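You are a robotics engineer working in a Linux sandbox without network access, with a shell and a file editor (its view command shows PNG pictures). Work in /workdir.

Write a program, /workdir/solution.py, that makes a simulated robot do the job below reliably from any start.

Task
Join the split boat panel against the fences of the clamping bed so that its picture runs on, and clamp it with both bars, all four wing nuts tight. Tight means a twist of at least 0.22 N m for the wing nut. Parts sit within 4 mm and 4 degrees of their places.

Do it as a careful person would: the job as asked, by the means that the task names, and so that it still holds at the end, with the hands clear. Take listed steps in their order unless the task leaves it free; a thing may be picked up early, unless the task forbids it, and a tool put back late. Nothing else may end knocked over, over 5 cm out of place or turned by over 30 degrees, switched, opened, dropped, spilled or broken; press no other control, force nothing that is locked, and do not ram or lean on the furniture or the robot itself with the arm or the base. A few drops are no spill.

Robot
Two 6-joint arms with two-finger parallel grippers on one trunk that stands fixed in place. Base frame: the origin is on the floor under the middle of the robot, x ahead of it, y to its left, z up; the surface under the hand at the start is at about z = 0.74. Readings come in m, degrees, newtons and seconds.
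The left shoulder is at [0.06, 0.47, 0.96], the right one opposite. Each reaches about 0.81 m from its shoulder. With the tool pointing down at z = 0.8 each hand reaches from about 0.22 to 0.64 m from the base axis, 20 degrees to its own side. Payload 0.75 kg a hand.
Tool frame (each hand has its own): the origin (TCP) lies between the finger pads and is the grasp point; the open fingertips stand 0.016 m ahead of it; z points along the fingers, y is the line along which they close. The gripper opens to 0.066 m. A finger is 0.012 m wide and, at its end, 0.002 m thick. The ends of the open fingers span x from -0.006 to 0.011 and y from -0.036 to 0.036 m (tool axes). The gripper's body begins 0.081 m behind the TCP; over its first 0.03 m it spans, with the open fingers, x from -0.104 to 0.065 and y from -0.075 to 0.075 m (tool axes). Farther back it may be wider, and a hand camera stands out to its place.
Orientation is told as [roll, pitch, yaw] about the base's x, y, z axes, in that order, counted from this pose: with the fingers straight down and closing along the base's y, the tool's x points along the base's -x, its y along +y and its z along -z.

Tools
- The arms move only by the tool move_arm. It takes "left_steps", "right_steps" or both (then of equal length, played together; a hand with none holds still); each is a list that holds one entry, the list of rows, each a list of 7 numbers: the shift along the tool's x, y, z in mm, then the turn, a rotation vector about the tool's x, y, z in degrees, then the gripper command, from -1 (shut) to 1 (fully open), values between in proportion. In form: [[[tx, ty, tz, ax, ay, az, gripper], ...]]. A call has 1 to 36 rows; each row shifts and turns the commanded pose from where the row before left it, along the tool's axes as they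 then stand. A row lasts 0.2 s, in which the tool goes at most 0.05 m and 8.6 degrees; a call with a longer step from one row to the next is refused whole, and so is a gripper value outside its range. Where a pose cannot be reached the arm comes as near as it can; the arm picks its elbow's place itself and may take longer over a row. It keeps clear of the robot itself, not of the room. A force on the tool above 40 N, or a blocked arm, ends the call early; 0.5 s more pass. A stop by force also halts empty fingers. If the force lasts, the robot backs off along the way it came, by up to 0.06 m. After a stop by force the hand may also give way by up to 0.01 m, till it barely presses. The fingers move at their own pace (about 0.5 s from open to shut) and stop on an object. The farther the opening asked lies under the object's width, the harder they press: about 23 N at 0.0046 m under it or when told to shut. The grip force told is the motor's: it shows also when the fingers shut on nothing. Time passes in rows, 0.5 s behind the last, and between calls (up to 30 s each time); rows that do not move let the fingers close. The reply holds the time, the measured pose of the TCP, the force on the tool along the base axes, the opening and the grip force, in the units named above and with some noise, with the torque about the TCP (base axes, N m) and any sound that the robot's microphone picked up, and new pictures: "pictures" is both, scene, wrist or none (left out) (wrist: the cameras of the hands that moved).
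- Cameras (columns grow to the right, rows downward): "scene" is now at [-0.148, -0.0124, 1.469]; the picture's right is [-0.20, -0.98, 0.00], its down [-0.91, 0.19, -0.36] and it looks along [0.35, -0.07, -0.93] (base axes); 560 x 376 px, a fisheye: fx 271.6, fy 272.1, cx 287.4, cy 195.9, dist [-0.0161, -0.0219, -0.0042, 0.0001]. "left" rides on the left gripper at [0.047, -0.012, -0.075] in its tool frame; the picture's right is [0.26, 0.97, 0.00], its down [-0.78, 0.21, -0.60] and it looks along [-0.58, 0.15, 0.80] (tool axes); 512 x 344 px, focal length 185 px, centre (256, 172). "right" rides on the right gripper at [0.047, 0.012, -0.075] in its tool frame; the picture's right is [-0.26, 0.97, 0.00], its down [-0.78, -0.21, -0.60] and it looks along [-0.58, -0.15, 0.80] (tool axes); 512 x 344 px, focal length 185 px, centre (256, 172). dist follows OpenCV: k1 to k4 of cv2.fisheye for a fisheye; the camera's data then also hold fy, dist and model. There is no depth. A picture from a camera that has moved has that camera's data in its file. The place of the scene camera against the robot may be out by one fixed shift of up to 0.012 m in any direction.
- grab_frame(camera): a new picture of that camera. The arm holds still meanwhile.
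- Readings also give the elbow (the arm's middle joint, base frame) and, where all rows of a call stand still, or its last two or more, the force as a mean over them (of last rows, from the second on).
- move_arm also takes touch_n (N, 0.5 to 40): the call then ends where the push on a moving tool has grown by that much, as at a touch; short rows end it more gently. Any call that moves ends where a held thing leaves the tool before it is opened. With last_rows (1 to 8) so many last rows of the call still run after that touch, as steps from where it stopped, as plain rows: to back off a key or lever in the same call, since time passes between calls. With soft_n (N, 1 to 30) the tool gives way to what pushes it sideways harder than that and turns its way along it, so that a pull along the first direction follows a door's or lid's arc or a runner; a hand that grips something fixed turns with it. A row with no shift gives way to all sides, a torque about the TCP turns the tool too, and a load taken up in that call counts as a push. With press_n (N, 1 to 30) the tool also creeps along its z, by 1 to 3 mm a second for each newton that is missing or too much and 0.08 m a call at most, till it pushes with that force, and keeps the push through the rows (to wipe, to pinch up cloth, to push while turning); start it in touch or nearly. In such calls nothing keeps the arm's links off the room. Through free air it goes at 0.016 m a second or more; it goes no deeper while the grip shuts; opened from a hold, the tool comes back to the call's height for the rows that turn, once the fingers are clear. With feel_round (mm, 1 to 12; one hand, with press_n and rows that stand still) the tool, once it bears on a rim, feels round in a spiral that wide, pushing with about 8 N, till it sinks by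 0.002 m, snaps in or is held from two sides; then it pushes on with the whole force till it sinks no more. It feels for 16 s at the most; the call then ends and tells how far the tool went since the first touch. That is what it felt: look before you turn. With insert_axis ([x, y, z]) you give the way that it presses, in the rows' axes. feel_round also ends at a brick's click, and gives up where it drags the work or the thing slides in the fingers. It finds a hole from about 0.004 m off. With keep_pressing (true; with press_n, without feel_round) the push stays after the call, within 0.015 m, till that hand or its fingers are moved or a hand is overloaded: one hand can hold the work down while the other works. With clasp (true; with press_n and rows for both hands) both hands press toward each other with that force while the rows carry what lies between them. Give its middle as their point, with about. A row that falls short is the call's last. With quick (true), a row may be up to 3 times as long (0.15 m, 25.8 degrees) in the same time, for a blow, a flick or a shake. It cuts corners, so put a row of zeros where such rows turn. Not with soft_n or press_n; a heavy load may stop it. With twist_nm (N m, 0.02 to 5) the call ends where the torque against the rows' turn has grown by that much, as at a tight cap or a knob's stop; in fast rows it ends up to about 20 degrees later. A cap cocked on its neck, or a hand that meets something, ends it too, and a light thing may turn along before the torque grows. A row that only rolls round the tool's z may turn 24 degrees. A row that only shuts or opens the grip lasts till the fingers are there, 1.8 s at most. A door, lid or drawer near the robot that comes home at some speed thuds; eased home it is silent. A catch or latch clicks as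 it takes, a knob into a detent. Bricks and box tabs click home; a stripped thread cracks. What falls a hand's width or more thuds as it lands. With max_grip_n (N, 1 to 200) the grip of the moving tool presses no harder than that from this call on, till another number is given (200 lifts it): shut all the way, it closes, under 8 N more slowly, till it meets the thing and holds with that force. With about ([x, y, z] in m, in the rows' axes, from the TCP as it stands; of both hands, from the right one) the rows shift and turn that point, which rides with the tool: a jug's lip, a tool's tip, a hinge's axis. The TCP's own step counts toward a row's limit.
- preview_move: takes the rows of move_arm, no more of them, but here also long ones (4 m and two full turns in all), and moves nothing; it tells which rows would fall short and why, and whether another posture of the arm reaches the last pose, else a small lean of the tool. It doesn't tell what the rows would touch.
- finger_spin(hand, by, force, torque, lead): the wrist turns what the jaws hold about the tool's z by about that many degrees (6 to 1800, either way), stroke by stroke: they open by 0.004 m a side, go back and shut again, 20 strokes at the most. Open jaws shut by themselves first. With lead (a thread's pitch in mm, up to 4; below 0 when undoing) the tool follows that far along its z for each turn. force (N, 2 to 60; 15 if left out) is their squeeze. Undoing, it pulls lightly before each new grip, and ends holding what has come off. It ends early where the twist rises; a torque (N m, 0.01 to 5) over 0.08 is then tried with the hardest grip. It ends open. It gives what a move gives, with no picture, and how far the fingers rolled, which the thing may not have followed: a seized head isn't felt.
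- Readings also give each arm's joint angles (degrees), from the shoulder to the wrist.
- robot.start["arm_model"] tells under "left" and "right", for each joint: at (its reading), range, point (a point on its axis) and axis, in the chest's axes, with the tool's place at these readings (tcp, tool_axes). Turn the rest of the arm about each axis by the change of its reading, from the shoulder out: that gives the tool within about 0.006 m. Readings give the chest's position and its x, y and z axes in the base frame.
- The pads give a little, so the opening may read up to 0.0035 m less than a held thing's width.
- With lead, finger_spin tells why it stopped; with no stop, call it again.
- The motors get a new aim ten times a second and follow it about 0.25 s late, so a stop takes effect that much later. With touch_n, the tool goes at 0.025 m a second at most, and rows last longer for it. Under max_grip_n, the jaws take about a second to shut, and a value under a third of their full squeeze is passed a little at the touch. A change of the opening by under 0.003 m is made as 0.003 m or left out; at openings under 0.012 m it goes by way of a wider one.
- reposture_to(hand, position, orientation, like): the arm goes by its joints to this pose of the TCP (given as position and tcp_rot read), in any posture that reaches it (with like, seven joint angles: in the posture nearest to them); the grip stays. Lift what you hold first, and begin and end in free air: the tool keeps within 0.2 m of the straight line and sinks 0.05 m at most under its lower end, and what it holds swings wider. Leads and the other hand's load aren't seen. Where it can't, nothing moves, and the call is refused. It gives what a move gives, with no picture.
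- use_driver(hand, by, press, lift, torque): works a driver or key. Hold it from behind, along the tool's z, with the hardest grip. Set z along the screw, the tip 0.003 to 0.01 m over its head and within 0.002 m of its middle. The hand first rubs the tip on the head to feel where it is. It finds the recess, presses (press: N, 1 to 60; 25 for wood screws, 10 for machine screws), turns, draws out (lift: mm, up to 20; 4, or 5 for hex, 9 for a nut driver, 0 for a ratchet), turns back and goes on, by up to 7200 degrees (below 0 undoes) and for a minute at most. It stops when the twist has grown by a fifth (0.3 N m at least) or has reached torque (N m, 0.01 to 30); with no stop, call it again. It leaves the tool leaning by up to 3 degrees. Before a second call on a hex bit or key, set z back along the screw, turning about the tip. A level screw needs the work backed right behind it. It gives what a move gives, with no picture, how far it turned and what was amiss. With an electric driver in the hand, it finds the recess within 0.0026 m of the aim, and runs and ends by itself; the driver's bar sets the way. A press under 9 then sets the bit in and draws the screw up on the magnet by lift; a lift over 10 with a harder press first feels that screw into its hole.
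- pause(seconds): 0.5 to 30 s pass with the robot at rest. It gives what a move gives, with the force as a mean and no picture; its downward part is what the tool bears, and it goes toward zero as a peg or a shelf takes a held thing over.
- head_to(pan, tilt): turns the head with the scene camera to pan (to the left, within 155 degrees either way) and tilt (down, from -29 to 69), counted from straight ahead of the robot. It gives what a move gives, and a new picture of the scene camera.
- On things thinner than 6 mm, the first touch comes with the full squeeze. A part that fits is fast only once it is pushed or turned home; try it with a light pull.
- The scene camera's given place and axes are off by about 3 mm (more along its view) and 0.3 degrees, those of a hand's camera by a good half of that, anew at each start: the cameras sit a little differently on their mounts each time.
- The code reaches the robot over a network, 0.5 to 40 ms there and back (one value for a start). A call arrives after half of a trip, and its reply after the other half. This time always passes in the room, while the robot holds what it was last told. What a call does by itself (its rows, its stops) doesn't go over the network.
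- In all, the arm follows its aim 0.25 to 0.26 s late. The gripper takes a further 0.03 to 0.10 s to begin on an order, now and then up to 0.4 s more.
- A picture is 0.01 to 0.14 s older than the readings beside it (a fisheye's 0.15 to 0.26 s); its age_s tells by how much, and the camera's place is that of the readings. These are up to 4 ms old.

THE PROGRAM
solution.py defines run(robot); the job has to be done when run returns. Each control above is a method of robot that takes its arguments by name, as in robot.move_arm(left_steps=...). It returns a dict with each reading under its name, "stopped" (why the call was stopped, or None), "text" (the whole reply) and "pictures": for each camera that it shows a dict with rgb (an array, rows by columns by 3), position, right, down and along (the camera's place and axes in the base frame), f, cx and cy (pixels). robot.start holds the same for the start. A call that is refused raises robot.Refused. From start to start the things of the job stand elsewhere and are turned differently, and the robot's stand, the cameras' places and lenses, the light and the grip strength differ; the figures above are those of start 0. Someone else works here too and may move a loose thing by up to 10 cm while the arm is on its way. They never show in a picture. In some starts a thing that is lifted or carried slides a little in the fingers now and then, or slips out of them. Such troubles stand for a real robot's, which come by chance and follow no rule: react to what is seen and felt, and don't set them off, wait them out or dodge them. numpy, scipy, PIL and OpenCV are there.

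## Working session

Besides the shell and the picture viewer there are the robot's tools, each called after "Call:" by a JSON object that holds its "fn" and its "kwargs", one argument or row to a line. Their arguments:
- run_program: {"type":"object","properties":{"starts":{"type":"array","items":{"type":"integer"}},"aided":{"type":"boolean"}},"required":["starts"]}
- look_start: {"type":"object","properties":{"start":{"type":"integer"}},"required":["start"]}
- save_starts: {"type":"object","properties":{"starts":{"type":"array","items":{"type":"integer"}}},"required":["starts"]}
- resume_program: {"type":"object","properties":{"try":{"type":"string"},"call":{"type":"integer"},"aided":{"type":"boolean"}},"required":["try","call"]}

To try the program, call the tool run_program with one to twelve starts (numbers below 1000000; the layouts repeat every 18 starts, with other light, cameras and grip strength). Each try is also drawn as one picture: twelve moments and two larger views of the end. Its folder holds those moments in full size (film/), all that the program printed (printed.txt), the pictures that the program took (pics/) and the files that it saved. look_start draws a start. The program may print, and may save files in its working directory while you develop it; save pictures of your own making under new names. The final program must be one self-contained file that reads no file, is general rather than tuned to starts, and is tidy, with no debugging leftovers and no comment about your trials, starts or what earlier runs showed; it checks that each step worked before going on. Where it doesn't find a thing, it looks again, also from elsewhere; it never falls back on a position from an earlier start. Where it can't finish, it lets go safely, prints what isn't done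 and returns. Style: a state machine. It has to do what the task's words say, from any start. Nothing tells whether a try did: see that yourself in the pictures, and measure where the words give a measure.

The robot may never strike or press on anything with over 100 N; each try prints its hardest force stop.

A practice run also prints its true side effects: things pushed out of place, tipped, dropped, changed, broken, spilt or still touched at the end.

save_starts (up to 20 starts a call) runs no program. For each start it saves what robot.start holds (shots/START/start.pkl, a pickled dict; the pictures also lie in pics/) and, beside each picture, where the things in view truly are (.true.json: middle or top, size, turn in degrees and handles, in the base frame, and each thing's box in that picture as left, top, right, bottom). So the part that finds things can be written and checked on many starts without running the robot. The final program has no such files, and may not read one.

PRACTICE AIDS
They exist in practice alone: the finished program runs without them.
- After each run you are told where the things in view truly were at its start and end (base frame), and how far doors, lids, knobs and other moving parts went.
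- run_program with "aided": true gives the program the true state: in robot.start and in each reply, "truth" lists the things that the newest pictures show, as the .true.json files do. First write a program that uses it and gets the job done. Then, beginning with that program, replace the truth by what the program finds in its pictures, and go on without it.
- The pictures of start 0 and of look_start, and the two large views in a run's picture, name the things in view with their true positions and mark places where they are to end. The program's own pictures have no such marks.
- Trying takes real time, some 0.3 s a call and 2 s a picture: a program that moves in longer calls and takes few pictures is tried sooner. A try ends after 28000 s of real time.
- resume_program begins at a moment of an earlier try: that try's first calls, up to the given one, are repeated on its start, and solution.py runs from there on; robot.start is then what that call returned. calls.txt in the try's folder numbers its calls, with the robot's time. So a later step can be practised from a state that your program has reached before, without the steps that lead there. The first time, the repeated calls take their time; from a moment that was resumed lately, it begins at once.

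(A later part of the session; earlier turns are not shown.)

```bash
cd /workdir; cat src/50_cell.py src/55_keep.py
```

```text
# ----------------------------------------------------------------------------- moving and seeing

TABLE_HEIGHT = 0.74
WIDE_SEARCH = (7, 5, 3, 2, 1, 1)                # scales of a fit from a rough guess
LEVERS = np.array([3, 3, 2, 1.2, 1.2, 0.6])     # how much each joint moves the hand


@dataclass(eq=False)
class Thing:
    """A loose part."""
    name: str
    model: Model
    pose: np.ndarray = None     # where it was last seen or put
    known: bool = False         # it is believed to be there still
    close: bool = False         # that has been seen from close by
    grip: np.ndarray = None     # its pose in the tool's frame, while it is held
    troubles: int = 0           # how often a step with it has gone wrong
    pushes: int = 0             # how often a piece has been pushed since it was laid
    checks: int = 0             # how often it has been measured at its place
    strokes: int = 0            # how often a nut has been given half a turn
    seatings: int = 0           # how often a nut has been turned till it was tight
    tight: bool = False


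class Cell:
    """The two arms and what is known of the bench: moves that keep clear, looks and calibration."""

    def __init__(self, robot, things):
        self.robot = robot
        self.arms = [Arm(robot, 'left'), Arm(robot, 'right')]
        self.things, self.table = things, ORIGIN
        self.set_base(shift(-0.6, 0, -TABLE_HEIGHT - BOARD_DROP * MM))

    def set_base(self, pose):
        self.base = pose
        for arm in self.arms:
            arm.base = pose

    @property
    def bed_place(self):
        """How far ahead of the robot and to its left the bed stands."""
        return inverse(self.base)[:2, 3]

    def other(self, arm):
        return self.arms[arm is self.arms[0]]

    def nearest_arm(self, point):
        return min(self.arms, key=lambda arm: np.linalg.norm(arm.shoulder - point))

    def placed(self, *but):
        """The bench and the things whose places are known, as (model, pose)."""
        for arm in self.arms:
            if arm.load:
                arm.load.pose = arm.pose @ arm.load.grip
        return [(BENCH, ORIGIN)] + [(thing.model, thing.pose) for thing in self.things
                                    if thing.known and thing not in but]

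    def doubted(self, *but):
        """The things that may lie where they were last seen or put, as (model, pose)."""
        return [(thing.model, thing.pose) for thing in self.things
                if thing.pose is not None and not thing.known and thing not in but]

    def scenery(self, *but):
        """What is placed, the table with what stands on it, and the robot's own body."""
        return self.placed(*but) + [(SURROUNDS, self.table), (BODY, self.base)]

    def obstacles(self, arm):
        other = self.other(arm)
        return self.scenery(arm.load) + other.parts(other.q)

    def route(self, arm, goal):
        """A clear way to joint angles, as a list of joint angles; None if none is found."""
        obstacles, load = self.obstacles(arm), arm.load and (arm.load.model, arm.load.grip)

        def rise(q):
            way, room = [q], arm.room(q, obstacles, load=load)
            while room < 24 * MM and len(way) < 7:
                higher = arm.joints(shift(z=10 * MM) @ arm.tool(way[-1]), 0.0)
                if higher is None or (more := arm.room(higher, obstacles, load=load)) < room - 1 * MM:
                    break
                way, room = [*way, higher], more
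            return way, (arm.tool(way[-1]), room)

        def clear(a, b, enough):
            for q in np.linspace(a, b, 2 + int(np.abs((b - a) * LEVERS).max() / (5 * DEG))):
                needed = min(room - 2 * MM + 0.15 * apart(arm.tool(q), end)[0] for end, room in ends)
                if arm.room(q, obstacles, load=load) < min(needed, enough):
                    return False
            return True

        def raised(q, angle):
            return np.minimum(q + np.array([0, -1, 0.3, 0, 0.4, 0]) * angle * DEG, arm.linkage.high - 2 * DEG)

        (up, down), ends = zip(rise(arm.q), rise(goal))
        lifts = (0, 0), (8, 8), (16, 16), (25, 25), (0, 16), (16, 0), (40, 40)
        for enough, (first, second) in itertools.product((20 * MM, 9 * MM), lifts):
            way = [up[-1], raised(up[-1], first), raised(down[-1], second), down[-1]]
            if all(clear(a, b, enough) for a, b in zip(way, way[1:])):
                return up[1:] + way[1:3] + down[::-1]
        return None

    def travel(self, arm, goal, rest=1):
        arm.base = self.base
        way = None if goal is None else self.route(arm, goal)
        if way is None:
            raise Trouble(f'no clear way for the {arm.side} arm')
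        if arm.play(way, rest=rest)['stopped'] or apart(arm.pose, arm.tool(goal))[0] > 30 * MM:
            raise Trouble(f'the {arm.side} arm was held up on its way')

    def park(self, arm):
        goal = arm.linkage.backward(aim(arm.linkage.shoulder + (0.3, 0, 0.05), 0, 0))
        if np.abs(goal - arm.q)[:5].max() > 5 * DEG:
            self.travel(arm, np.r_[goal[:5], np.clip(arm.q[5], -2, 2)])

    def call_on(self, arm):
        """Make room for an arm."""
        self.park(self.other(arm))
        return arm

    def viewpoints(self, arm, point, distances, leans=(0, 15, 30, 45, 60), row=70):
        """Joint angles from which the hand camera sees a point over the fingertips."""
        ray = unit(arm.camera[:3, :3] @ (0, (row - 172) / 185, 1))
        outward = heading(point - arm.shoulder)
        found = []
        for distance, lean, roll in itertools.product(distances, leans, range(-180, 180, 30)):
            for azimuth in (0, -50, 50) if lean else (0,):
                pose = aim(point, outward + azimuth * DEG, lean * DEG, (roll + azimuth) * DEG)
                found.append(arm.joints(pose @ shift(*(-ray * distance - arm.camera[:3, 3])), 6 * DEG))
        return [q for q in found if q is not None]

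    def look_at(self, arm, point, distance, unlike=(), wary=False, span=np.zeros(3)):
        """A picture of a point from well above, and from another side than in the views `unlike`.

        The direction `span` is to run across the picture, which is wider than high.
        """
        def cost(q):
            eye = arm.eye(arm.tool(q))
            way = unit(eye[:3, 3] - point)
            alike = max((way @ unit(view.pose[:3, 3] - point) for view in unlike), default=0)
            travel = np.abs((q - arm.q) * LEVERS).max()
            return 3 * (1 - way[2]) + 15 * max(alike - 0.85, 0) + 0.25 * travel - (eye[:3, 0] @ span) ** 2

        obstacles = self.obstacles(arm) + [(UNSEEN, ORIGIN)] * wary
        for farther in (1, 1.4, 2):
            for q in sorted(self.viewpoints(arm, point, [distance * farther]), key=cost):
                if arm.room(q, obstacles, FULL_OPENING) > 20 * MM and self.route(arm, q):
                    self.travel(arm, q, rest=2)
                    if arm.opening < FULL_OPENING:
                        arm.grip(FULL_OPENING)
                    return self.look(arm)
        raise Trouble(f'the {arm.side} camera has no place to look from')

    def look(self, arm):
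        """A picture, with its light and colour cast judged from the bench."""
        other = self.other(arm)
        view = arm.look(other.parts(other.q))
        pixels = np.stack(np.meshgrid(np.arange(4, 512, 8.0), np.arange(4, 344, 8.0)), -1)
        _, colours, which = cast(self.placed(), view.pose[:3, 3], view.rays(pixels))
        bare = (which == 0) & view.shows(pixels).ravel()
        if bare.sum() > 60:
            arm.tint = np.median(tone(view.sample(pixels, 2.0)).reshape(-1, 3)[bare] - tone(colours[bare]), 0)
        view.tint = arm.tint
        return view

    def find_bench(self):
        """The bench's rough pose in the robot's frame, from the scene camera."""
        for arm in self.arms:
            self.park(arm)
        for pan, tilt in ((0, 45), (25, 55), (-25, 35)):
            view = View(self.robot.head_to(pan=pan, tilt=tilt)['pictures']['scene'])
            chart = Chart([view], shift(0.55, 0, TABLE_HEIGHT + 30 * MM), (0.4, 0.6), 5 * MM)
            score, pose = chart.correlate(self.placed(), (0.14, 0.17), np.arange(-30, 31, 3) * DEG)
            if score > 0.36:
                return pose @ shift(z=-18 * MM)
        raise Trouble('the clamping bed is not to be seen')

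    def calibrate(self, count=9):
        """Find the bench's place and the errors of the arms' readings from pictures, and return these."""
        sightings = []
        for arm in self.arms:
            self.call_on(arm)
            obstacles = self.obstacles(arm) + [(UNSEEN, ORIGIN)]
            free = np.array([q for q in self.viewpoints(arm, np.zeros(3), (0.25, 0.33))
                             if unit(arm.eye(arm.tool(q))[:3, 3])[2] > 0.68 and arm.room(q, obstacles) > 28 * MM])
            chosen = [min(free, key=lambda q: arm.eye(arm.tool(q))[2, 2])]
            while len(chosen) < count:
                spread = np.linalg.norm((free[:, None] - chosen) * LEVERS, axis=2).min(1)
                chosen.append(free[spread.argmax()])
            for q in chosen[:1] + sorted(chosen[1:], key=lambda q: q[5]):
                self.travel(arm, q, rest=2)
                view = self.look(arm)
                fit = fit_pose([view], BENCH, ORIGIN, belief(30, 5), scales=WIDE_SEARCH)
                if fit.share > 0.35:
                    sightings.append((arm, view, inverse(view.pose) @ fit.pose, fit.information))
                    self.adjust(sightings)
            if sum(seen_by is arm for seen_by, *_ in sightings) < count / 2:
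                raise Trouble(f'the {arm.side} camera does not make out the bed')
        for arm, view, *_ in sightings:
            view.pose = self.base @ arm.camera_pose(view, arm.offsets, arm.mount)
        return [view for _, view, *_ in sightings]

    def adjust(self, sightings):
        """The least-squares calibration."""
        floor = np.diag(np.r_[[0.2 * MM] * 3, [0.04 * DEG] * 3] ** 2)
        weights = [np.linalg.inv(np.linalg.cholesky(np.linalg.inv(information + np.eye(6)) + floor))
                   for *_, information in sightings]
        doubt = np.r_[OFFSET_DOUBT, MOUNT_DOUBT, OFFSET_DOUBT, MOUNT_DOUBT, 0.03, 0.03, 0.005, 0.008, 0.008, 0.1]
        known = np.r_[np.ravel([(arm.offsets, arm.mount) for arm in self.arms]), to_six(inverse(self.base))]
        prior = np.r_[np.zeros(24), known[24:26], TABLE_HEIGHT + BOARD_DROP * MM, 0, 0, known[29]]

        def misfits(values):
            values = prior + values * doubt
            errors = []
            for (arm, view, seen, _), weight in zip(sightings, weights):
                offsets, mount = values[:24].reshape(2, 2, 6)[self.arms.index(arm)]
                expected = inverse(arm.camera_pose(view, offsets, mount)) @ to_pose(values[24:])
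                errors.append(weight @ to_six(inverse(seen) @ expected))
            return np.array(errors)

        def robust(values):
            errors = misfits(values)
            return np.r_[(errors / (1 + np.mean(errors ** 2, 1, keepdims=True) / 4) ** 0.25).ravel(), values]

        best = least_squares(robust, (known - prior) / doubt, method='lm', ftol=1e-4).x
        values = prior + best * doubt
        for arm, (offsets, mount) in zip(self.arms, values[:24].reshape(2, 2, 6)):
            arm.offsets, arm.mount = offsets, mount
        self.set_base(inverse(to_pose(values[24:])))


# ------------------------------------------------------------------------ keeping track of things

SURVEY = np.array([(0, 60, 40), (-150, 170, 10), (0, 250, 10), (60, 400, 10), (-90, 400, 10)]) * MM


def canonical(model, pose):
    """Of a bar's or a nut's two like poses, the one with its y or z axis up."""
    if model is BAR and pose[2, 1] + pose[2, 2] < 0:
        return pose @ turn(0, np.pi)
    return pose @ turn(2, np.pi) if model is NUT and pose[2, 1] < 0 else pose


def middle_of(thing):
    return carry(thing.pose, NUT_MIDDLE if thing.model is NUT else np.zeros(3))


def is_on_board(thing):
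    return BOARD.gap(middle_of(thing) * (1, 1, 0)) <= 0


def seat_under(bar):
    """NEAR or FAR if a bar is on those studs; None for a loose one."""
    if bar.known and abs(bar.pose[0, 0]) < 0.03 and bar.pose[2, 3] < (STUD_TOP + 5) * MM:
        return next((x for x in (NEAR, FAR) if np.linalg.norm(bar.pose[:2, 3] / MM - (x, 0)) < 4), None)
    return None


class Lookout(Cell):
    """Finds the loose things and measures where they are."""

    def accept(self, thing, fits, least):
        """Take the best fit that is not some other thing.  A doubtful one is only noted as a place to look at."""
        taken = [middle_of(other) for other in self.things if other.known]
        for fit in sorted(fits, key=lambda fit: -fit.worth):
            find = Thing(thing.name, thing.model, canonical(thing.model, fit.pose))
            if fit.worth > least - 0.35 and all(np.linalg.norm(middle_of(find) - spot) > 16 * MM for spot in taken):
                thing.pose, thing.known = find.pose, fit.worth > least
                return

    def identify(self, views, things):
        """Look for things anywhere in these pictures, the plain finds first."""
        for least, thing in itertools.product((0.62, 0.38), things):
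            if not thing.known and thing.model is not NUT:
                self.accept(thing, fit_long(views, thing.model, self.placed()), least)
        nuts, fits = [thing for thing in things if thing.model is NUT and not thing.known], []
        for spot in nut_spots(views, self.placed())[:12] if nuts else ():
            fits += fit_nut(views, spot, self.placed())
            self.accept(nuts[0], fits, 1.0)
            if not (nuts := [nut for nut in nuts if not nut.known]):
                break

    def survey(self, things, views=(), offset=np.zeros(3)):
        """Look over the whole work place for things."""
        views = list(views)
        for arm, side in zip(self.arms, (1, -1)):
            self.call_on(arm)
            for point in SURVEY:
                views.append(self.look_at(arm, (point + offset) * (1, side, 1), 0.24, views[-1:], wary=True))
        self.identify(views, things)

    def inspect(self, thing, distance, count=2, wary=False):
        """Look for a thing around its last place, from several sides."""
        point = middle_of(thing)
        point[2] = from_above(self.placed(thing), point)[0] + 10 * MM
        arm, views = self.call_on(self.nearest_arm(point)), []
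        for _ in range(count):
            views.append(self.look_at(arm, point, distance, views, wary, thing.pose[:3, 0] * (thing.model is not NUT)))
        thing.known = False
        self.identify(views, [thing])
        thing.close = thing.known and not wary

    def search(self, thing):
        """Find a thing again: first around where it was last, then everywhere."""
        for offset in np.array([(0, 0, 0), (70, -90, 0), (-60, 70, 0)]) * MM:
            if thing.pose is not None:
                self.inspect(thing, 0.24, 3, wary=True)
            if not thing.known:
                self.survey([thing], offset=offset)
            if thing.known:
                return
        raise Trouble(f'the {thing.name} is not to be seen')

    def lose(self, thing):
        thing.known = False
        raise Trouble(f'the {thing.name} is not where it was')

    def track(self, thing, views, millimetres=(5, 5, 1.5), degrees=(2, 1, 3)):
        """Measure a thing that should lie near its known place, with doubts along its level axes; whether it does."""
        level_axes = level(*thing.pose[:3, 3], heading(thing.pose[:3, 0]))
        prior = belief(millimetres, degrees, inverse(level_axes) @ thing.pose)
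        scales = (3, 2, 1, 1) if max(millimetres) > 3 else (2, 1, 1)
        fit = fit_pose(views, thing.model, thing.pose, prior, self.placed(thing), scales)
        share = fit.share if seat_under(thing) else min(fit.share, fit.ends)
        if found := share > (0.5 if thing.model.shiny else 0.28) and fit.count > 15:
            thing.pose = fit.pose
        return found

    def check(self, things, millimetres, degrees):
        """Measure things that have been put on the bed, from other sides too if need be; those that don't show."""
        point = np.mean([thing.pose[:3, 3] for thing in things], 0)
        arm, views = min(self.arms, key=lambda arm: np.linalg.norm(arm.pose[:3, 3] - point)), []
        while things and len(views) < 3:
            views.append(self.register(arm, self.look_at(self.call_on(arm), point, 0.2, views)))
            for thing in things:
                thing.close = self.track(thing, views, millimetres, degrees)
            things = [thing for thing in things if not thing.close]
        return things

    def register(self, arm, view):
        """Trim an arm's calibration, till it next travels, so that the bed is where a picture shows it."""
        about_eye = inverse(view.pose)
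        prior = np.linalg.inv(sum(np.linalg.inv(part) for part in (belief(1.5, 0.1), belief(1, 0.4, about_eye))))
        fit = fit_pose([view], BENCH, ORIGIN, prior, self.placed()[1:])
        if fit.count > 25 and fit.share > 0.25:
            arm.base, view.pose = inverse(fit.pose) @ arm.base, inverse(fit.pose) @ view.pose
            self.base = blend(self.base, shift(*(arm.base @ inverse(self.base))[:2, 3]) @ self.base, 0.3)
        elif fit.count > 25 and BED.gap(arm.pose[:3, 3] * (1, 1, 0)) <= 0:
            raise Trouble('the bed is not where it should be')
        return view

    def follow_bench(self, motion):
        """Note that the work board has slid; what lies beside it on the table has stayed behind."""
        back = inverse(level(*motion[:2, 3], 0, heading(motion[:3, 0])))
        self.set_base(back @ self.base)
        self.table = back @ self.table
        for thing in self.things:
            if thing.pose is not None and not is_on_board(thing):
                thing.pose = back @ thing.pose

    def check_bench(self):
        """See where the bench stands now.  If it is not near its place, the scene camera looks for it."""
        for _ in range(2):
            view = self.look_at(self.call_on(self.nearest_arm(np.zeros(3))), np.zeros(3), 0.25)
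            fits = [fit_pose([view], BENCH, ORIGIN, belief((20, 20, 1), (0.3, 0.3, 4)), self.placed()[1:], WIDE_SEARCH[k:])
                    for k in range(4)]
            fit = max(fits, key=lambda fit: fit.share)
            if fit.share > 0.35:
                return self.follow_bench(fit.pose)
            self.follow_bench(self.base @ self.find_bench())
        raise Trouble('the bed is not where it should be')

    def measure_grip(self, arm, helped=False):
        """See how the load sits between the fingers; the other hand's camera may help."""
        thing = arm.load
        views = [self.register(each, self.look(each)) for each in [arm] + [self.other(arm)] * helped]
        doubts = (4, 1, 4), (1.5, 8, 6 if thing.model is NUT else 1.5)
        fits, least = [], 0.42 if thing.model.shiny else 0.22
        for angle, along in ((0, 0), (15, 0), (-15, 0), (0, 12), (0, -12), (30, 0), (-30, 0)):
            grip = shift(*PAD + along * MM * X) @ turn(1, angle * DEG) @ shift(*-PAD) @ thing.grip
            fits.append(fit_pose(views, thing.model, arm.pose @ grip, belief(*doubts, shift(*-PAD) @ grip),
                                 self.placed(thing), (4, 3, 2, 1, 1)))
            if min(fits[-1].share, fits[-1].ends) > least + 0.22:
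                break
        best = max(fits, key=lambda fit: fit.share + fit.ends - np.dot(apart(fit.pose, thing.pose), (8, 0.3)))
        if best.share < least:
            raise Trouble(f'the {thing.name} is not in the fingers as it should be')
        thing.grip = inverse(arm.pose) @ best.pose
```

```bash
cd /workdir; cat src/60_plan.py src/40_arm.py
```

```text
# ------------------------------------------------------------------------------------ planning

APPROACH = 50 * MM       # how far back along the fingers the hand comes in from
HOVER = 30 * MM          # how far over its place a load is measured
FITS = np.array([(20, 1.5, 0), (13, 1.5, 0), (7, 1.5, 0.7), (7, 0, 4), (7, -2.5, 8)]) * (MM, MM, 1)     # play, room, cost
NUT_SKEWS = [turn(0, a * DEG) @ turn(1, b * DEG) for a in (0, 25, -25) for b in (0, 18, -18)]
LONG_SKEWS = turn(0, np.array([0, 12, -12, 22, -22]) * DEG)


@dataclass
class Hold:
    """A way to hold a thing: the tool's pose in its frame.  Only a firm hold takes it to its place."""
    pose: np.ndarray
    width: float
    cost: float
    firm: bool
    skew: np.ndarray = field(default_factory=ORIGIN.copy)

    @property
    def onset(self):
        """The tool's pose before the fingers close.  A thing that is taken askew turns in them."""
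        pad = carry(self.pose, PAD)
        return shift(*pad) @ self.skew @ shift(*-pad) @ self.pose


@dataclass
class Transfer:
    """One pick and place.  The thing is let go at `release`; on a relay it comes to lie at `rest`."""
    arm: Arm
    hold: Hold
    release: np.ndarray
    rest: np.ndarray


@functools.cache
def holds_of(model):
    def about(place, width, most, cost=0.0, firm=True, back=0):
        return [Hold(place @ turn(1, np.pi - lean * DEG) @ turn(2, flip) @ shift(*-PAD - back * MM * Z), width, cost, firm)
                for lean in range(-most, most + 1, 10) for flip in (0, np.pi)]

    if model is NUT:
        by_boss = about(ORIGIN, 18.6 * MM, 60)
        for hold in by_boss:
            hold.pose[2, 3] += 2.8 * MM - carry(hold.pose, FINGERS[1].corners)[:, 2].min()
        by_wing_tips = about(level(0, 0, 18 * MM, np.pi / 2), 42 * MM, 140, firm=False)
        by_faces = [about(shift(z=5.5 * MM) @ turn(0, -np.pi / 2), 11 * MM, 50, 0.5 + 0.1 * back, False, back)
                    for back in (1, 4.5)]
        return sum(by_faces, by_boss + by_wing_tips)
    holds = []
    for roll in (0, np.pi / 2) if model is BAR else (0,):
        x, y, z = carry(turn(0, roll), model.corners).T
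        ends = [x.min(), x.max()]
        left, right = ([side(y[x * end > 0]) for end in ends] for side in (np.max, np.min))
        middles = np.add(left, right) / 2
        for along in np.array([0, -15, 15, -30, 30, -45, 45]) * MM:
            place = level(along, np.interp(along, ends, middles), z.max() - 8 * MM, np.diff(middles)[0] / np.ptp(x))
            holds += about(turn(0, -roll) @ place, np.interp(along, ends, np.subtract(left, right)), 60,
                           (along / (30 * MM)) ** 2, firm=not roll)
    return holds


def relays(thing, others):
    """Free flat places for a thing to wait at: (release pose, resting pose, cost)."""
    model = thing.model
    if model is NUT:
        xs, ys, step = (-150, -80, 0), (-330, -260, -195, -60, 0, 60, 195, 260, 330), 30
        half, rim, ways = np.array([24, 24]) * MM, 10 * MM, [(tilt, 0) for tilt in (0, -12, 12, -24, 24)] + [(90, 90)]
    else:
        xs, ys, step = (-150, -110, -70, -35, 0), (-300, -240, *range(-200, 201, 25), 240, 300), 15
        half, rim, ways = model.high[:2], 9 * MM, [(0, 0)]
        if model is BAR and abs(thing.pose[2, 2]) < 0.7:
            ways += [(36, 0), (144, 0)]
    x, y, yaw = every(xs, ys, range(0, 360, step))
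    places = level(x * MM, y * MM, 0, yaw * DEG)
    chart = Chart([], ORIGIN, SEARCHED, 3 * MM)
    relief = from_above(others, chart.spots)[0]

    def heights(reach):
        grid = every(*(np.linspace(-r, r, 2 + int(r / (2 * MM))) for r in reach)).T
        cells = (places[:, None, :2, 3] + grid @ places[:, :2, :2].transpose(0, 2, 1) + SEARCHED) / chart.cell
        return relief[tuple(np.moveaxis(cells.round().astype(int), -1, 0))]

    tops = heights(half + rim).max(1)
    free = (heights(np.minimum(half * 0.6, 14 * MM)).min(1) > tops - 1.5 * MM) & (tops > -1 * MM) & (tops < 45 * MM)
    overhang = np.mean(heights(half) < tops[:, None] - 1.5 * MM, 1)
    found = []
    for place, top, loose in zip(places[free], tops[free], overhang[free]):
        cost = np.linalg.norm(place[:2, 3] - thing.pose[:2, 3]) + 10 * top + 2 * loose
        for tilts in np.array(ways) * DEG:
            poses = [place @ shift(z=top - carry(stance, model.corners)[:, 2].min()) @ stance for stance in turn(0, tilts)]
            found.append((*poses, cost + 4 * np.sin(tilts[0] - tilts[1]) ** 2))
    return found


class Planner(Lookout):
    """Chooses arms, holds and relays that bring a thing to its place."""

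    def play_room(self, arm, thing, pose, hold):
        """How much wider than a thing the fingers can open around it, and the cost of so tight a fit.

        The fingertips may graze what the thing rests on.  Without room for the hand the cost is infinite.
        """
        tool, scenery = pose @ hold.onset, self.scenery(thing)
        way_in = [arm.joints(tool @ shift(z=-back)) for back in (0, APPROACH / 3, APPROACH)]
        way_up = [arm.joints(shift(z=height) @ tool) for height in (HOVER / 2, HOVER)]
        if any(q is None for q in way_in + way_up):
            return 0, np.inf
        sunk = np.clip(-clearance(carry(pose, thing.model.corners), scenery), 0, 4 * MM)
        scenery = [(model, shift(z=-sunk - 1.5 * MM) @ place) for model, place in scenery]
        if clearance(carry(tool, PALM.skin), scenery) > 4 * MM:
            for extra, needed, cost in FITS:
                opening = min(hold.width + extra, FULL_OPENING)
                if all(arm.room(q, scenery + [(thing.model, pose)], opening) > needed for q in way_in) \
                        and all(arm.room(q, scenery, hold.width) > needed for q in way_up):
                    return extra, cost
        return 0, np.inf

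    def strains(self, thing, poses):
        """How awkward each hold is for each arm, with a thing at each of these poses."""
        tools = np.array([hold.pose for hold in holds_of(thing.model)])
        table = np.zeros((2, len(poses), len(tools)), np.float32)
        for first in range(0, len(poses), 40):
            part = np.array(poses[first:first + 40])[:, None]
            tool = part @ tools
            bottom, hand_bottom = ((pose[..., 2, :3] @ model.corners.T).min(-1) + pose[..., 2, 3]
                                   for pose, model in ((part, thing.model), (tool, PALM)))
            possible = (hand_bottom > bottom + 4 * MM) & (tool[..., 2, 2] < -np.cos(62 * DEG))
            for arm, rows in zip(self.arms, table[:, first:first + 40]):
                sight = tool[possible][:, 2, :3] @ unit(arm.camera[:3, 3] - PAD)
                rows[:], rows[possible] = np.inf, arm.strain(tool[possible]) + 0.8 * (1 - sight)
        return table

    def onsets(self, thing):
        """For each arm and hold, the cost of taking a thing as it lies, and the hold with the skew that it needs."""
        holds = holds_of(thing.model)
        costs, skewed = np.full((2, len(holds)), np.inf), {}
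        for skew in NUT_SKEWS if thing.model is NUT else LONG_SKEWS:
            strains = self.strains(thing, [thing.pose @ skew])[:, 0] + apart(skew, ORIGIN)[1] / (7 * DEG)
            for a, h in np.argwhere(strains < costs):
                hold = replace(holds[h], skew=skew)
                cost = strains[a, h] + self.play_room(self.arms[a], thing, thing.pose, hold)[1]
                if cost < costs[a, h]:
                    costs[a, h], skewed[a, h] = cost, hold
            if costs.min() < 5:
                break
        return costs, skewed

    def plan(self, thing, goals):
        """The cost and the transfers of the easiest way to one of the goals.

        A goal is a list of poses through which the thing is led in one hold, and a cost.
        After repeated troubles with a thing, chance has a say, so that other holds are tried.
        """
        holds = holds_of(thing.model)
        places = relays(thing, self.placed(thing) + self.doubted(thing))
        releases, rests, costs = zip(*((way[0], None, cost) for way, cost in goals), *places)
        starts = (thing.pose, *rests[len(goals):])
        put = self.strains(thing, releases)
        worst = np.max([self.strains(thing, poses) for poses in zip(*(way for way, _ in goals))], 0)
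        put[:, :len(goals)] += np.where([hold.firm for hold in holds], 0.5 * worst, np.inf)
        put += np.float32(costs)[:, None]
        get = self.strains(thing, starts)
        get[:, 0], skewed = self.onsets(thing)
        get += np.float32([4 + hold.cost for hold in holds])
        get += np.clip(thing.troubles - 1, 0, 3) * np.random.default_rng(thing.troubles).random(get[:, :1].shape)

        @functools.cache
        def roomy(taking, a, k, h):
            table, poses = (get, starts) if taking else (put, releases)
            if self.play_room(self.arms[a], thing, poses[k], holds[h])[1] > 1:
                table[a, k, h] = np.inf
            return np.isfinite(table[a, k, h])

        for _ in range(600):
            ahead = np.where(np.arange(len(releases)) < len(goals), 0, np.inf).astype(np.float32)
            for _ in range(4):
                onward = put + ahead[:, None]
                totals = get + onward.min(1)[:, None]
                ahead[len(goals):] = totals.min((0, 2))[1:]
            if not np.isfinite(totals[:, 0].min()):
                break
            steps, start = [], 0
            while len(steps) < 4:
                a, h = np.unravel_index(totals[:, start].argmin(), totals[:, start].shape)
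                k = onward[a, :, h].argmin()
                if not (start == 0 or roomy(True, a, start, h)) & roomy(False, a, k, h):
                    break
                steps.append(Transfer(self.arms[a], holds[h] if start else skewed[a, h], releases[k], rests[k]))
                if k < len(goals):
                    return totals[:, 0].min(), steps
                start = k - len(goals) + 1
        return np.inf, []


# ---------------------------------------------------------------------------------------- arms

DOWN = turn(1, np.pi)
OFFSET_DOUBT = np.array([1.2, 0.7, 0.7, 2.5, 2.5, 3.0]) * DEG
MOUNT_DOUBT = np.r_[[2 * MM] * 3, [0.15 * DEG] * 3]
FULL_OPENING = 0.066
PAD = np.array([4, 0, 11]) * MM      # where the fingers grip, in the tool's frame


class Trouble(Exception):
    """A step did not go as planned."""


def aim(point, azimuth, lean, roll=0.0):
    """The tool at a point, its fingers leaning from straight down toward an azimuth."""
    return level(*point, azimuth) @ turn(1, np.pi - lean) @ turn(2, roll)


class Linkage:
    """The kinematics of one arm, taken from the robot's own description."""

    def __init__(self, start, side):
        model = start['arm_model'][side]
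        points, axes, at = np.array(model['point']), np.array(model['axis']), np.array(model['at']) * DEG
        used = [0, 1, 3, 4, 5, 6]
        self.low, self.high = np.array(model['range'])[used].T * DEG
        self.low[2], self.high[2], self.low[4] = 22 * DEG, 150 * DEG, 9 * DEG
        self.sense = np.sign(axes[0, 2])
        self.shoulder = points[1] + start['chest position']
        upper = points[3] - points[1]
        self.upper, self.fore = np.linalg.norm(upper), np.linalg.norm(points[5] - points[3])
        self.hand = np.linalg.norm(model['tcp'] - points[5])
        self.crank = np.arctan2(upper @ np.cross(axes[1], Z), upper[2]) - at[1]

    def dead_band(self, q):
        """Half of each joint's dead band.  The shoulder's grows as the arm stretches out."""
        stretch = self.upper * np.sin(q[1] + self.crank) + self.fore * np.sin(q[1] + q[2])
        return np.array([0.12, 0.35 + 1.75 * stretch, 0.3, 0.1, 0.12, 0.08]) * DEG

    def elbow(self, q):
        upper = level(*self.shoulder, self.sense * q[0]) @ turn(1, q[1] + self.crank)
        return upper @ shift(z=self.upper) @ turn(1, q[2] - self.crank)

    def forward(self, q):
        wrist = self.elbow(q) @ shift(z=self.fore) @ turn(2, self.sense * q[3]) @ turn(1, q[4])
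        return wrist @ turn(2, self.sense * q[5]) @ shift(z=self.hand)

    def backward(self, pose):
        """The joint angles of a pose or of a table of poses, elbow up; NaN out of reach."""
        wrist = pose[..., :3, 3] - pose[..., :3, 2] * self.hand - self.shoulder
        cosine = (np.sum(wrist ** 2, -1) - self.upper ** 2 - self.fore ** 2) / (2 * self.upper * self.fore)
        bend, azimuth = np.arccos(np.where(np.abs(cosine) < 1, cosine, np.nan)), heading(wrist)
        slope = np.arctan2(np.hypot(wrist[..., 0], wrist[..., 1]), wrist[..., 2]) \
            - np.arctan2(self.fore * np.sin(bend), self.upper + self.fore * cosine)
        rest = turn(1, -slope - bend) @ turn(2, -azimuth) @ pose
        return np.stack([self.sense * azimuth, slope - self.crank, bend + self.crank,
                         self.sense * heading(rest[..., 2]), np.arccos(np.clip(rest[..., 2, 2], -1, 1)),
                         self.sense * np.arctan2(rest[..., 2, 1], -rest[..., 2, 0])], -1)


class Arm:
    """One arm.  Poses are true ones: the readings mended by the calibration."""

    def __init__(self, robot, side):
        self.robot, self.side = robot, side
        self.linkage = Linkage(robot.start, side)
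        self.base, self.offsets, self.mount = np.eye(4), np.zeros(6), np.zeros(6)
        self.take(robot.start)
        self.camera = inverse(self.read) @ View(robot.start['pictures'][side]).pose
        self.opening, self.load, self.tint = FULL_OPENING, None, np.zeros(3)
        self.restart()

    def take(self, reply):
        side = self.side
        self.read = shift(*reply[side + '_position'])
        self.read[:3, :3] = Rotation.from_euler('xyz', reply[side + '_tcp_rot'], degrees=True).as_matrix()
        self.read = self.read @ DOWN
        self.q = np.array(reply[side + '_joint angles'])[[0, 1, 3, 4, 5, 6]] * DEG
        self.width, self.squeeze = reply[side + '_width'], reply[side + '_finger_force']
        self.force, self.moment = (np.array(reply[side + name]) for name in ('_contact_force', '_moment'))
        exact = self.linkage.backward(self.read)
        if np.abs(exact - self.q).max() < 1 * DEG:
            self.q = exact

    def restart(self):
        """The command begins anew from where the arm is."""
        self.command, self.slack, self.bias = self.q.copy(), np.zeros(6), np.zeros(6)

    def mend(self, q, offsets):
        return self.linkage.forward(q + offsets) @ inverse(self.linkage.forward(q))

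    @property
    def pose(self):
        return self.base @ self.mend(self.q, self.offsets) @ self.read

    @property
    def shoulder(self):
        return carry(self.base, self.linkage.shoulder)

    def reach(self, pose):
        """The joint readings at which the tool has a pose, and how far they keep inside their ranges."""
        q = wrap(self.linkage.backward(inverse(self.base) @ pose) - self.offsets)
        spare = np.minimum(q - self.linkage.low, self.linkage.high - q) * (1, 2, 1, 1, 1, 1)
        return q, np.nan_to_num(spare.min(-1), nan=-1)

    def joints(self, pose, margin=3 * DEG):
        q, spare = self.reach(pose)
        return q if spare > margin else None

    def strain(self, poses):
        """How awkward each pose is for the arm; infinite where it is out of reach."""
        q, spare = self.reach(poses)
        cost = (lean_of(poses) / (45 * DEG)) ** 2 + 0.3 * (q[..., 3] / (60 * DEG)) ** 2 + 0.1 * (q[..., 5] / np.pi) ** 2
        cost += (np.maximum(55 * DEG - q[..., 2], 0) / (25 * DEG)) ** 2 + np.maximum(1 - spare / (15 * DEG), 0) ** 2
        return np.where(spare > 5 * DEG, cost, np.inf)

    def tool(self, q):
        return self.base @ self.linkage.forward(q + self.offsets)

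    def eye(self, pose):
        """The hand camera's pose when the tool has that one."""
        return pose @ self.camera @ to_pose(self.mount)

    def parts(self, q, opening=None):
        """The arm's far end as a list of (model, pose)."""
        tool, half = self.tool(q), (self.width if opening is None else opening) / 2
        return [*((model, tool @ shift(y=side * half)) for side, model in FINGERS.items()),
                (PALM, tool), (FOREARM, self.base @ self.linkage.elbow(q + self.offsets))]

    def room(self, q, obstacles, opening=None, load=None):
        """The clearance of the arm and of a load, (model, pose in the tool), at those joint angles."""
        parts = self.parts(q, opening) + ([(load[0], self.tool(q) @ load[1])] if load else [])
        return clearance(np.concatenate([carry(pose, model.skin) for model, pose in parts]), obstacles)

    def line(self, goal, start=None, step=10 * MM):
        """Joint angles along the straight way to a pose."""
        start = self.pose if start is None else start
        distance, angle = apart(start, goal)
        count = int(max(distance / step, angle / (5 * DEG))) + 1
        way = []
        for part in np.arange(1, count + 1) / count:
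            pose = blend(start, goal, part)
            pose[:3, 3] = start[:3, 3] + (goal[:3, 3] - start[:3, 3]) * part
            way.append(self.joints(pose, margin=0.0))
        if any(q is None for q in way) or np.abs(np.diff(way, axis=0)).max(initial=0) > 45 * DEG:
            raise Trouble(f'the {self.side} arm cannot go that way')
        return way

    def pace(self, way, speed, spin):
        """Spread a way of joint angles over rows."""
        way = [self.q, *way]
        fine = [self.q]
        for a, b in zip(way, way[1:]):
            count = int(np.abs(b - a).max() / (2 * DEG)) + 1
            fine += [a + (b - a) * part for part in np.arange(1, count + 1) / count]
        poses = [self.linkage.forward(q) for q in fine]
        rows = np.cumsum([0] + [np.max(np.divide(apart(a, b), (speed, spin))) + 1e-9
                                for a, b in zip(poses, poses[1:])])
        times = np.linspace(0, rows[-1], int(rows[-1]) + 2)[1:]
        return np.transpose([np.interp(times, rows, column) for column in np.transpose(fine)])

    def play(self, way, speed=40 * MM, spin=8 * DEG, rest=0, touching=False, **options):
        """Follow a way of joint angles, taking up each joint's dead band where it turns round."""
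        began, expected, commands = self.q, self.q, [self.command]
        for q in self.pace(way, speed, spin):
            moves = np.abs(q - expected) > 0.03 * DEG
            self.slack = np.where(moves, np.sign(q - expected) * self.linkage.dead_band(q), self.slack)
            expected = np.where(moves, q, expected)
            commands.append(np.where(moves, q + self.bias + self.slack, commands[-1]))
        reply = self.send(commands + commands[-1:] * rest, **options)
        if not touching and not reply['stopped']:
            lead, band, moved = self.command - self.q, self.linkage.dead_band(self.q), np.abs(self.q - began)
            shown = np.where(moved > np.minimum(band, 0.3 * DEG), lead - self.slack,
                             np.clip(self.bias, lead - band, lead + band))
            self.bias = self.bias + (shown - self.bias) * (1 if moved.max() > 10 * DEG else 0.7)
        return reply

    def send(self, commands, **options):
        """Play commanded joint angles as rows."""
        grip = float(np.clip(2 * self.opening / FULL_OPENING - 1, -1, 1))
        rows, poses = [], [self.linkage.forward(q) for q in commands]
        for a, b in zip(poses, poses[1:]):
            step = to_six(inverse(a) @ b)
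            turning = np.linalg.norm(step[3:]) / (8.5 * DEG)
            if np.linalg.norm(step[:5]) < 1e-6:
                step[:5], turning = 0, abs(step[5]) / (23.5 * DEG)
            count = int(max(np.linalg.norm(step[:3]) / 0.049, turning)) + 1
            for k in range(count):
                part = to_pose(np.r_[0, 0, 0, step[3:] * k / count])[:3, :3].T @ step[:3]
                rows.append([*(part / count / MM).tolist(), *(step[3:] / count / DEG).tolist(), grip])
        for first in range(0, len(rows), 36):
            reply = self.robot.move_arm(**{self.side + '_steps': [rows[first:first + 36]]}, **options)
            self.take(reply)
            if reply['stopped']:
                self.restart()
                return reply
            if any('out of reach' in name for name in reply):
                self.command = self.q + self.bias + self.slack
                return {**reply, 'stopped': 'a row fell short'}
        self.command = commands[-1]
        return reply

    def slide(self, goal, speed=20 * MM, **options):
        """Go straight to a pose."""
        reply = self.play(self.line(goal), speed, **options)
        if reply['stopped']:
            raise Trouble(f'the {self.side} arm was stopped: {reply["stopped"]}')

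    def settle(self, goal, within=1.5 * MM, tries=3):
        """Creep up to a pose until the readings agree with it; a few more tries if they are far from that."""
        miss = np.zeros(3)
        for attempt in range(tries + 3):
            distance, angle = apart(self.pose, goal)
            if distance < (within if attempt < tries else 5 * MM) and (angle < 1 * DEG or attempt >= tries):
                return
            last, miss = miss, goal[:3, 3] - self.pose[:3, 3]
            short = 0.35 * miss * (miss @ last < 0)     # after an overshoot
            self.slide(shift(*-short) @ goal, np.clip(distance / 2.5, 4 * MM, 12 * MM), rest=1)
        if apart(self.pose, goal)[0] > 8 * MM:
            raise Trouble(f'the {self.side} hand is held up')

    def haul(self, goal):
        """Drag what the fingers hold toward a pose, the command running ahead as far as it must; then ease off."""
        way = self.line(goal, step=15 * MM)
        for q in way + way[-1:] * 4:
            if apart(self.pose, goal)[0] > 5 * MM:
                if self.send(np.linspace(self.command, self.command + q - self.q, 4))['stopped']:
                    break
        self.ease(4)

    def ease(self, rows=1):
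        """Take the command to the middle of the dead bands, so that the arm stays put when it is shaken."""
        self.send(np.linspace(self.command, self.q + self.bias, rows + 1))
        self.slack = np.zeros(6)

    def finely(self, goal, point):
        """Joint angles that put a point of the tool where a pose has it, by wrist and shoulder alone."""
        free = np.eye(6)[[1, 3, 4, 5]]

        def error(change):
            tool = self.tool(self.q + change @ free)
            return np.r_[carry(tool, point) - carry(goal, point), 0.1 * to_six(tool @ inverse(goal))[5]]

        guess = free @ (self.reach(goal)[0] - self.q)
        return self.q + least_squares(error, np.nan_to_num(guess), method='lm').x @ free

    def take_aim(self, goal, point, within=0.2 * MM, tries=4):
        """Turn the wrist so that lowering the shoulder will bring a point of the tool to its place."""
        for _ in range(tries):
            q = self.finely(goal, point)
            if np.abs(q - self.q)[3:].max() < within / self.linkage.hand:
                return
            self.play([np.r_[self.q[:3], q[3:]]], 4 * MM, rest=1)

    def dip(self, point, height, speed=3 * MM):
        """Bring a point of the tool toward a height by the shoulder alone; the height that it gets to."""
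        here = carry(self.pose, point)
        q = self.q + np.eye(6)[1] * (here[2] - height) / np.linalg.norm((here - self.shoulder)[:2])
        self.play([q], speed, rest=1, touching=True)
        return carry(self.pose, point)[2]

    def roll(self, angle, pace=23 * DEG, rest=0, **options):
        """Turn the hand about its fingers by the last joint alone; above 0 is clockwise from above."""
        parts = np.r_[np.linspace(0, 1, 2 + int(abs(angle) / pace)), np.ones(rest)]
        return self.send(self.command + np.outer(parts, np.eye(6)[5]) * self.linkage.sense * angle, **options)

    @property
    def rolled(self):
        return self.linkage.sense * self.q[5]

    @property
    def twist(self):
        """The torque against a clockwise roll."""
        return -self.moment @ self.read[:3, 2]

    def grip(self, opening, rest=1, **options):
        self.opening = opening
        return self.send([self.command] * (1 + rest), **options)

    def look(self, in_the_way):
        """A picture of the hand's camera, with the fingers and these other parts masked."""
        view = View(self.robot.grab_frame(camera=self.side)['pictures'][self.side])
        view.read, view.q = view.pose, self.q
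        view.pose = self.base @ self.camera_pose(view, self.offsets, self.mount)
        covered = np.zeros(view.free.shape, np.uint8)
        for model, pose in self.parts(self.q)[:2] + in_the_way:
            for solid in model.solids:
                corners = carry(inverse(view.pose) @ pose, solid.corners)
                if corners[:, 2].min() > 5 * MM:
                    outline = np.clip(view.pixels(corners), -9999, 9999).astype(np.int32)
                    cv2.fillConvexPoly(covered, cv2.convexHull(outline), 1)
        view.free = cv2.dilate(covered, np.ones((7, 7), np.uint8)) == 0
        return view

    def camera_pose(self, view, offsets, mount):
        return self.mend(view.q, offsets) @ view.read @ to_pose(mount)
```

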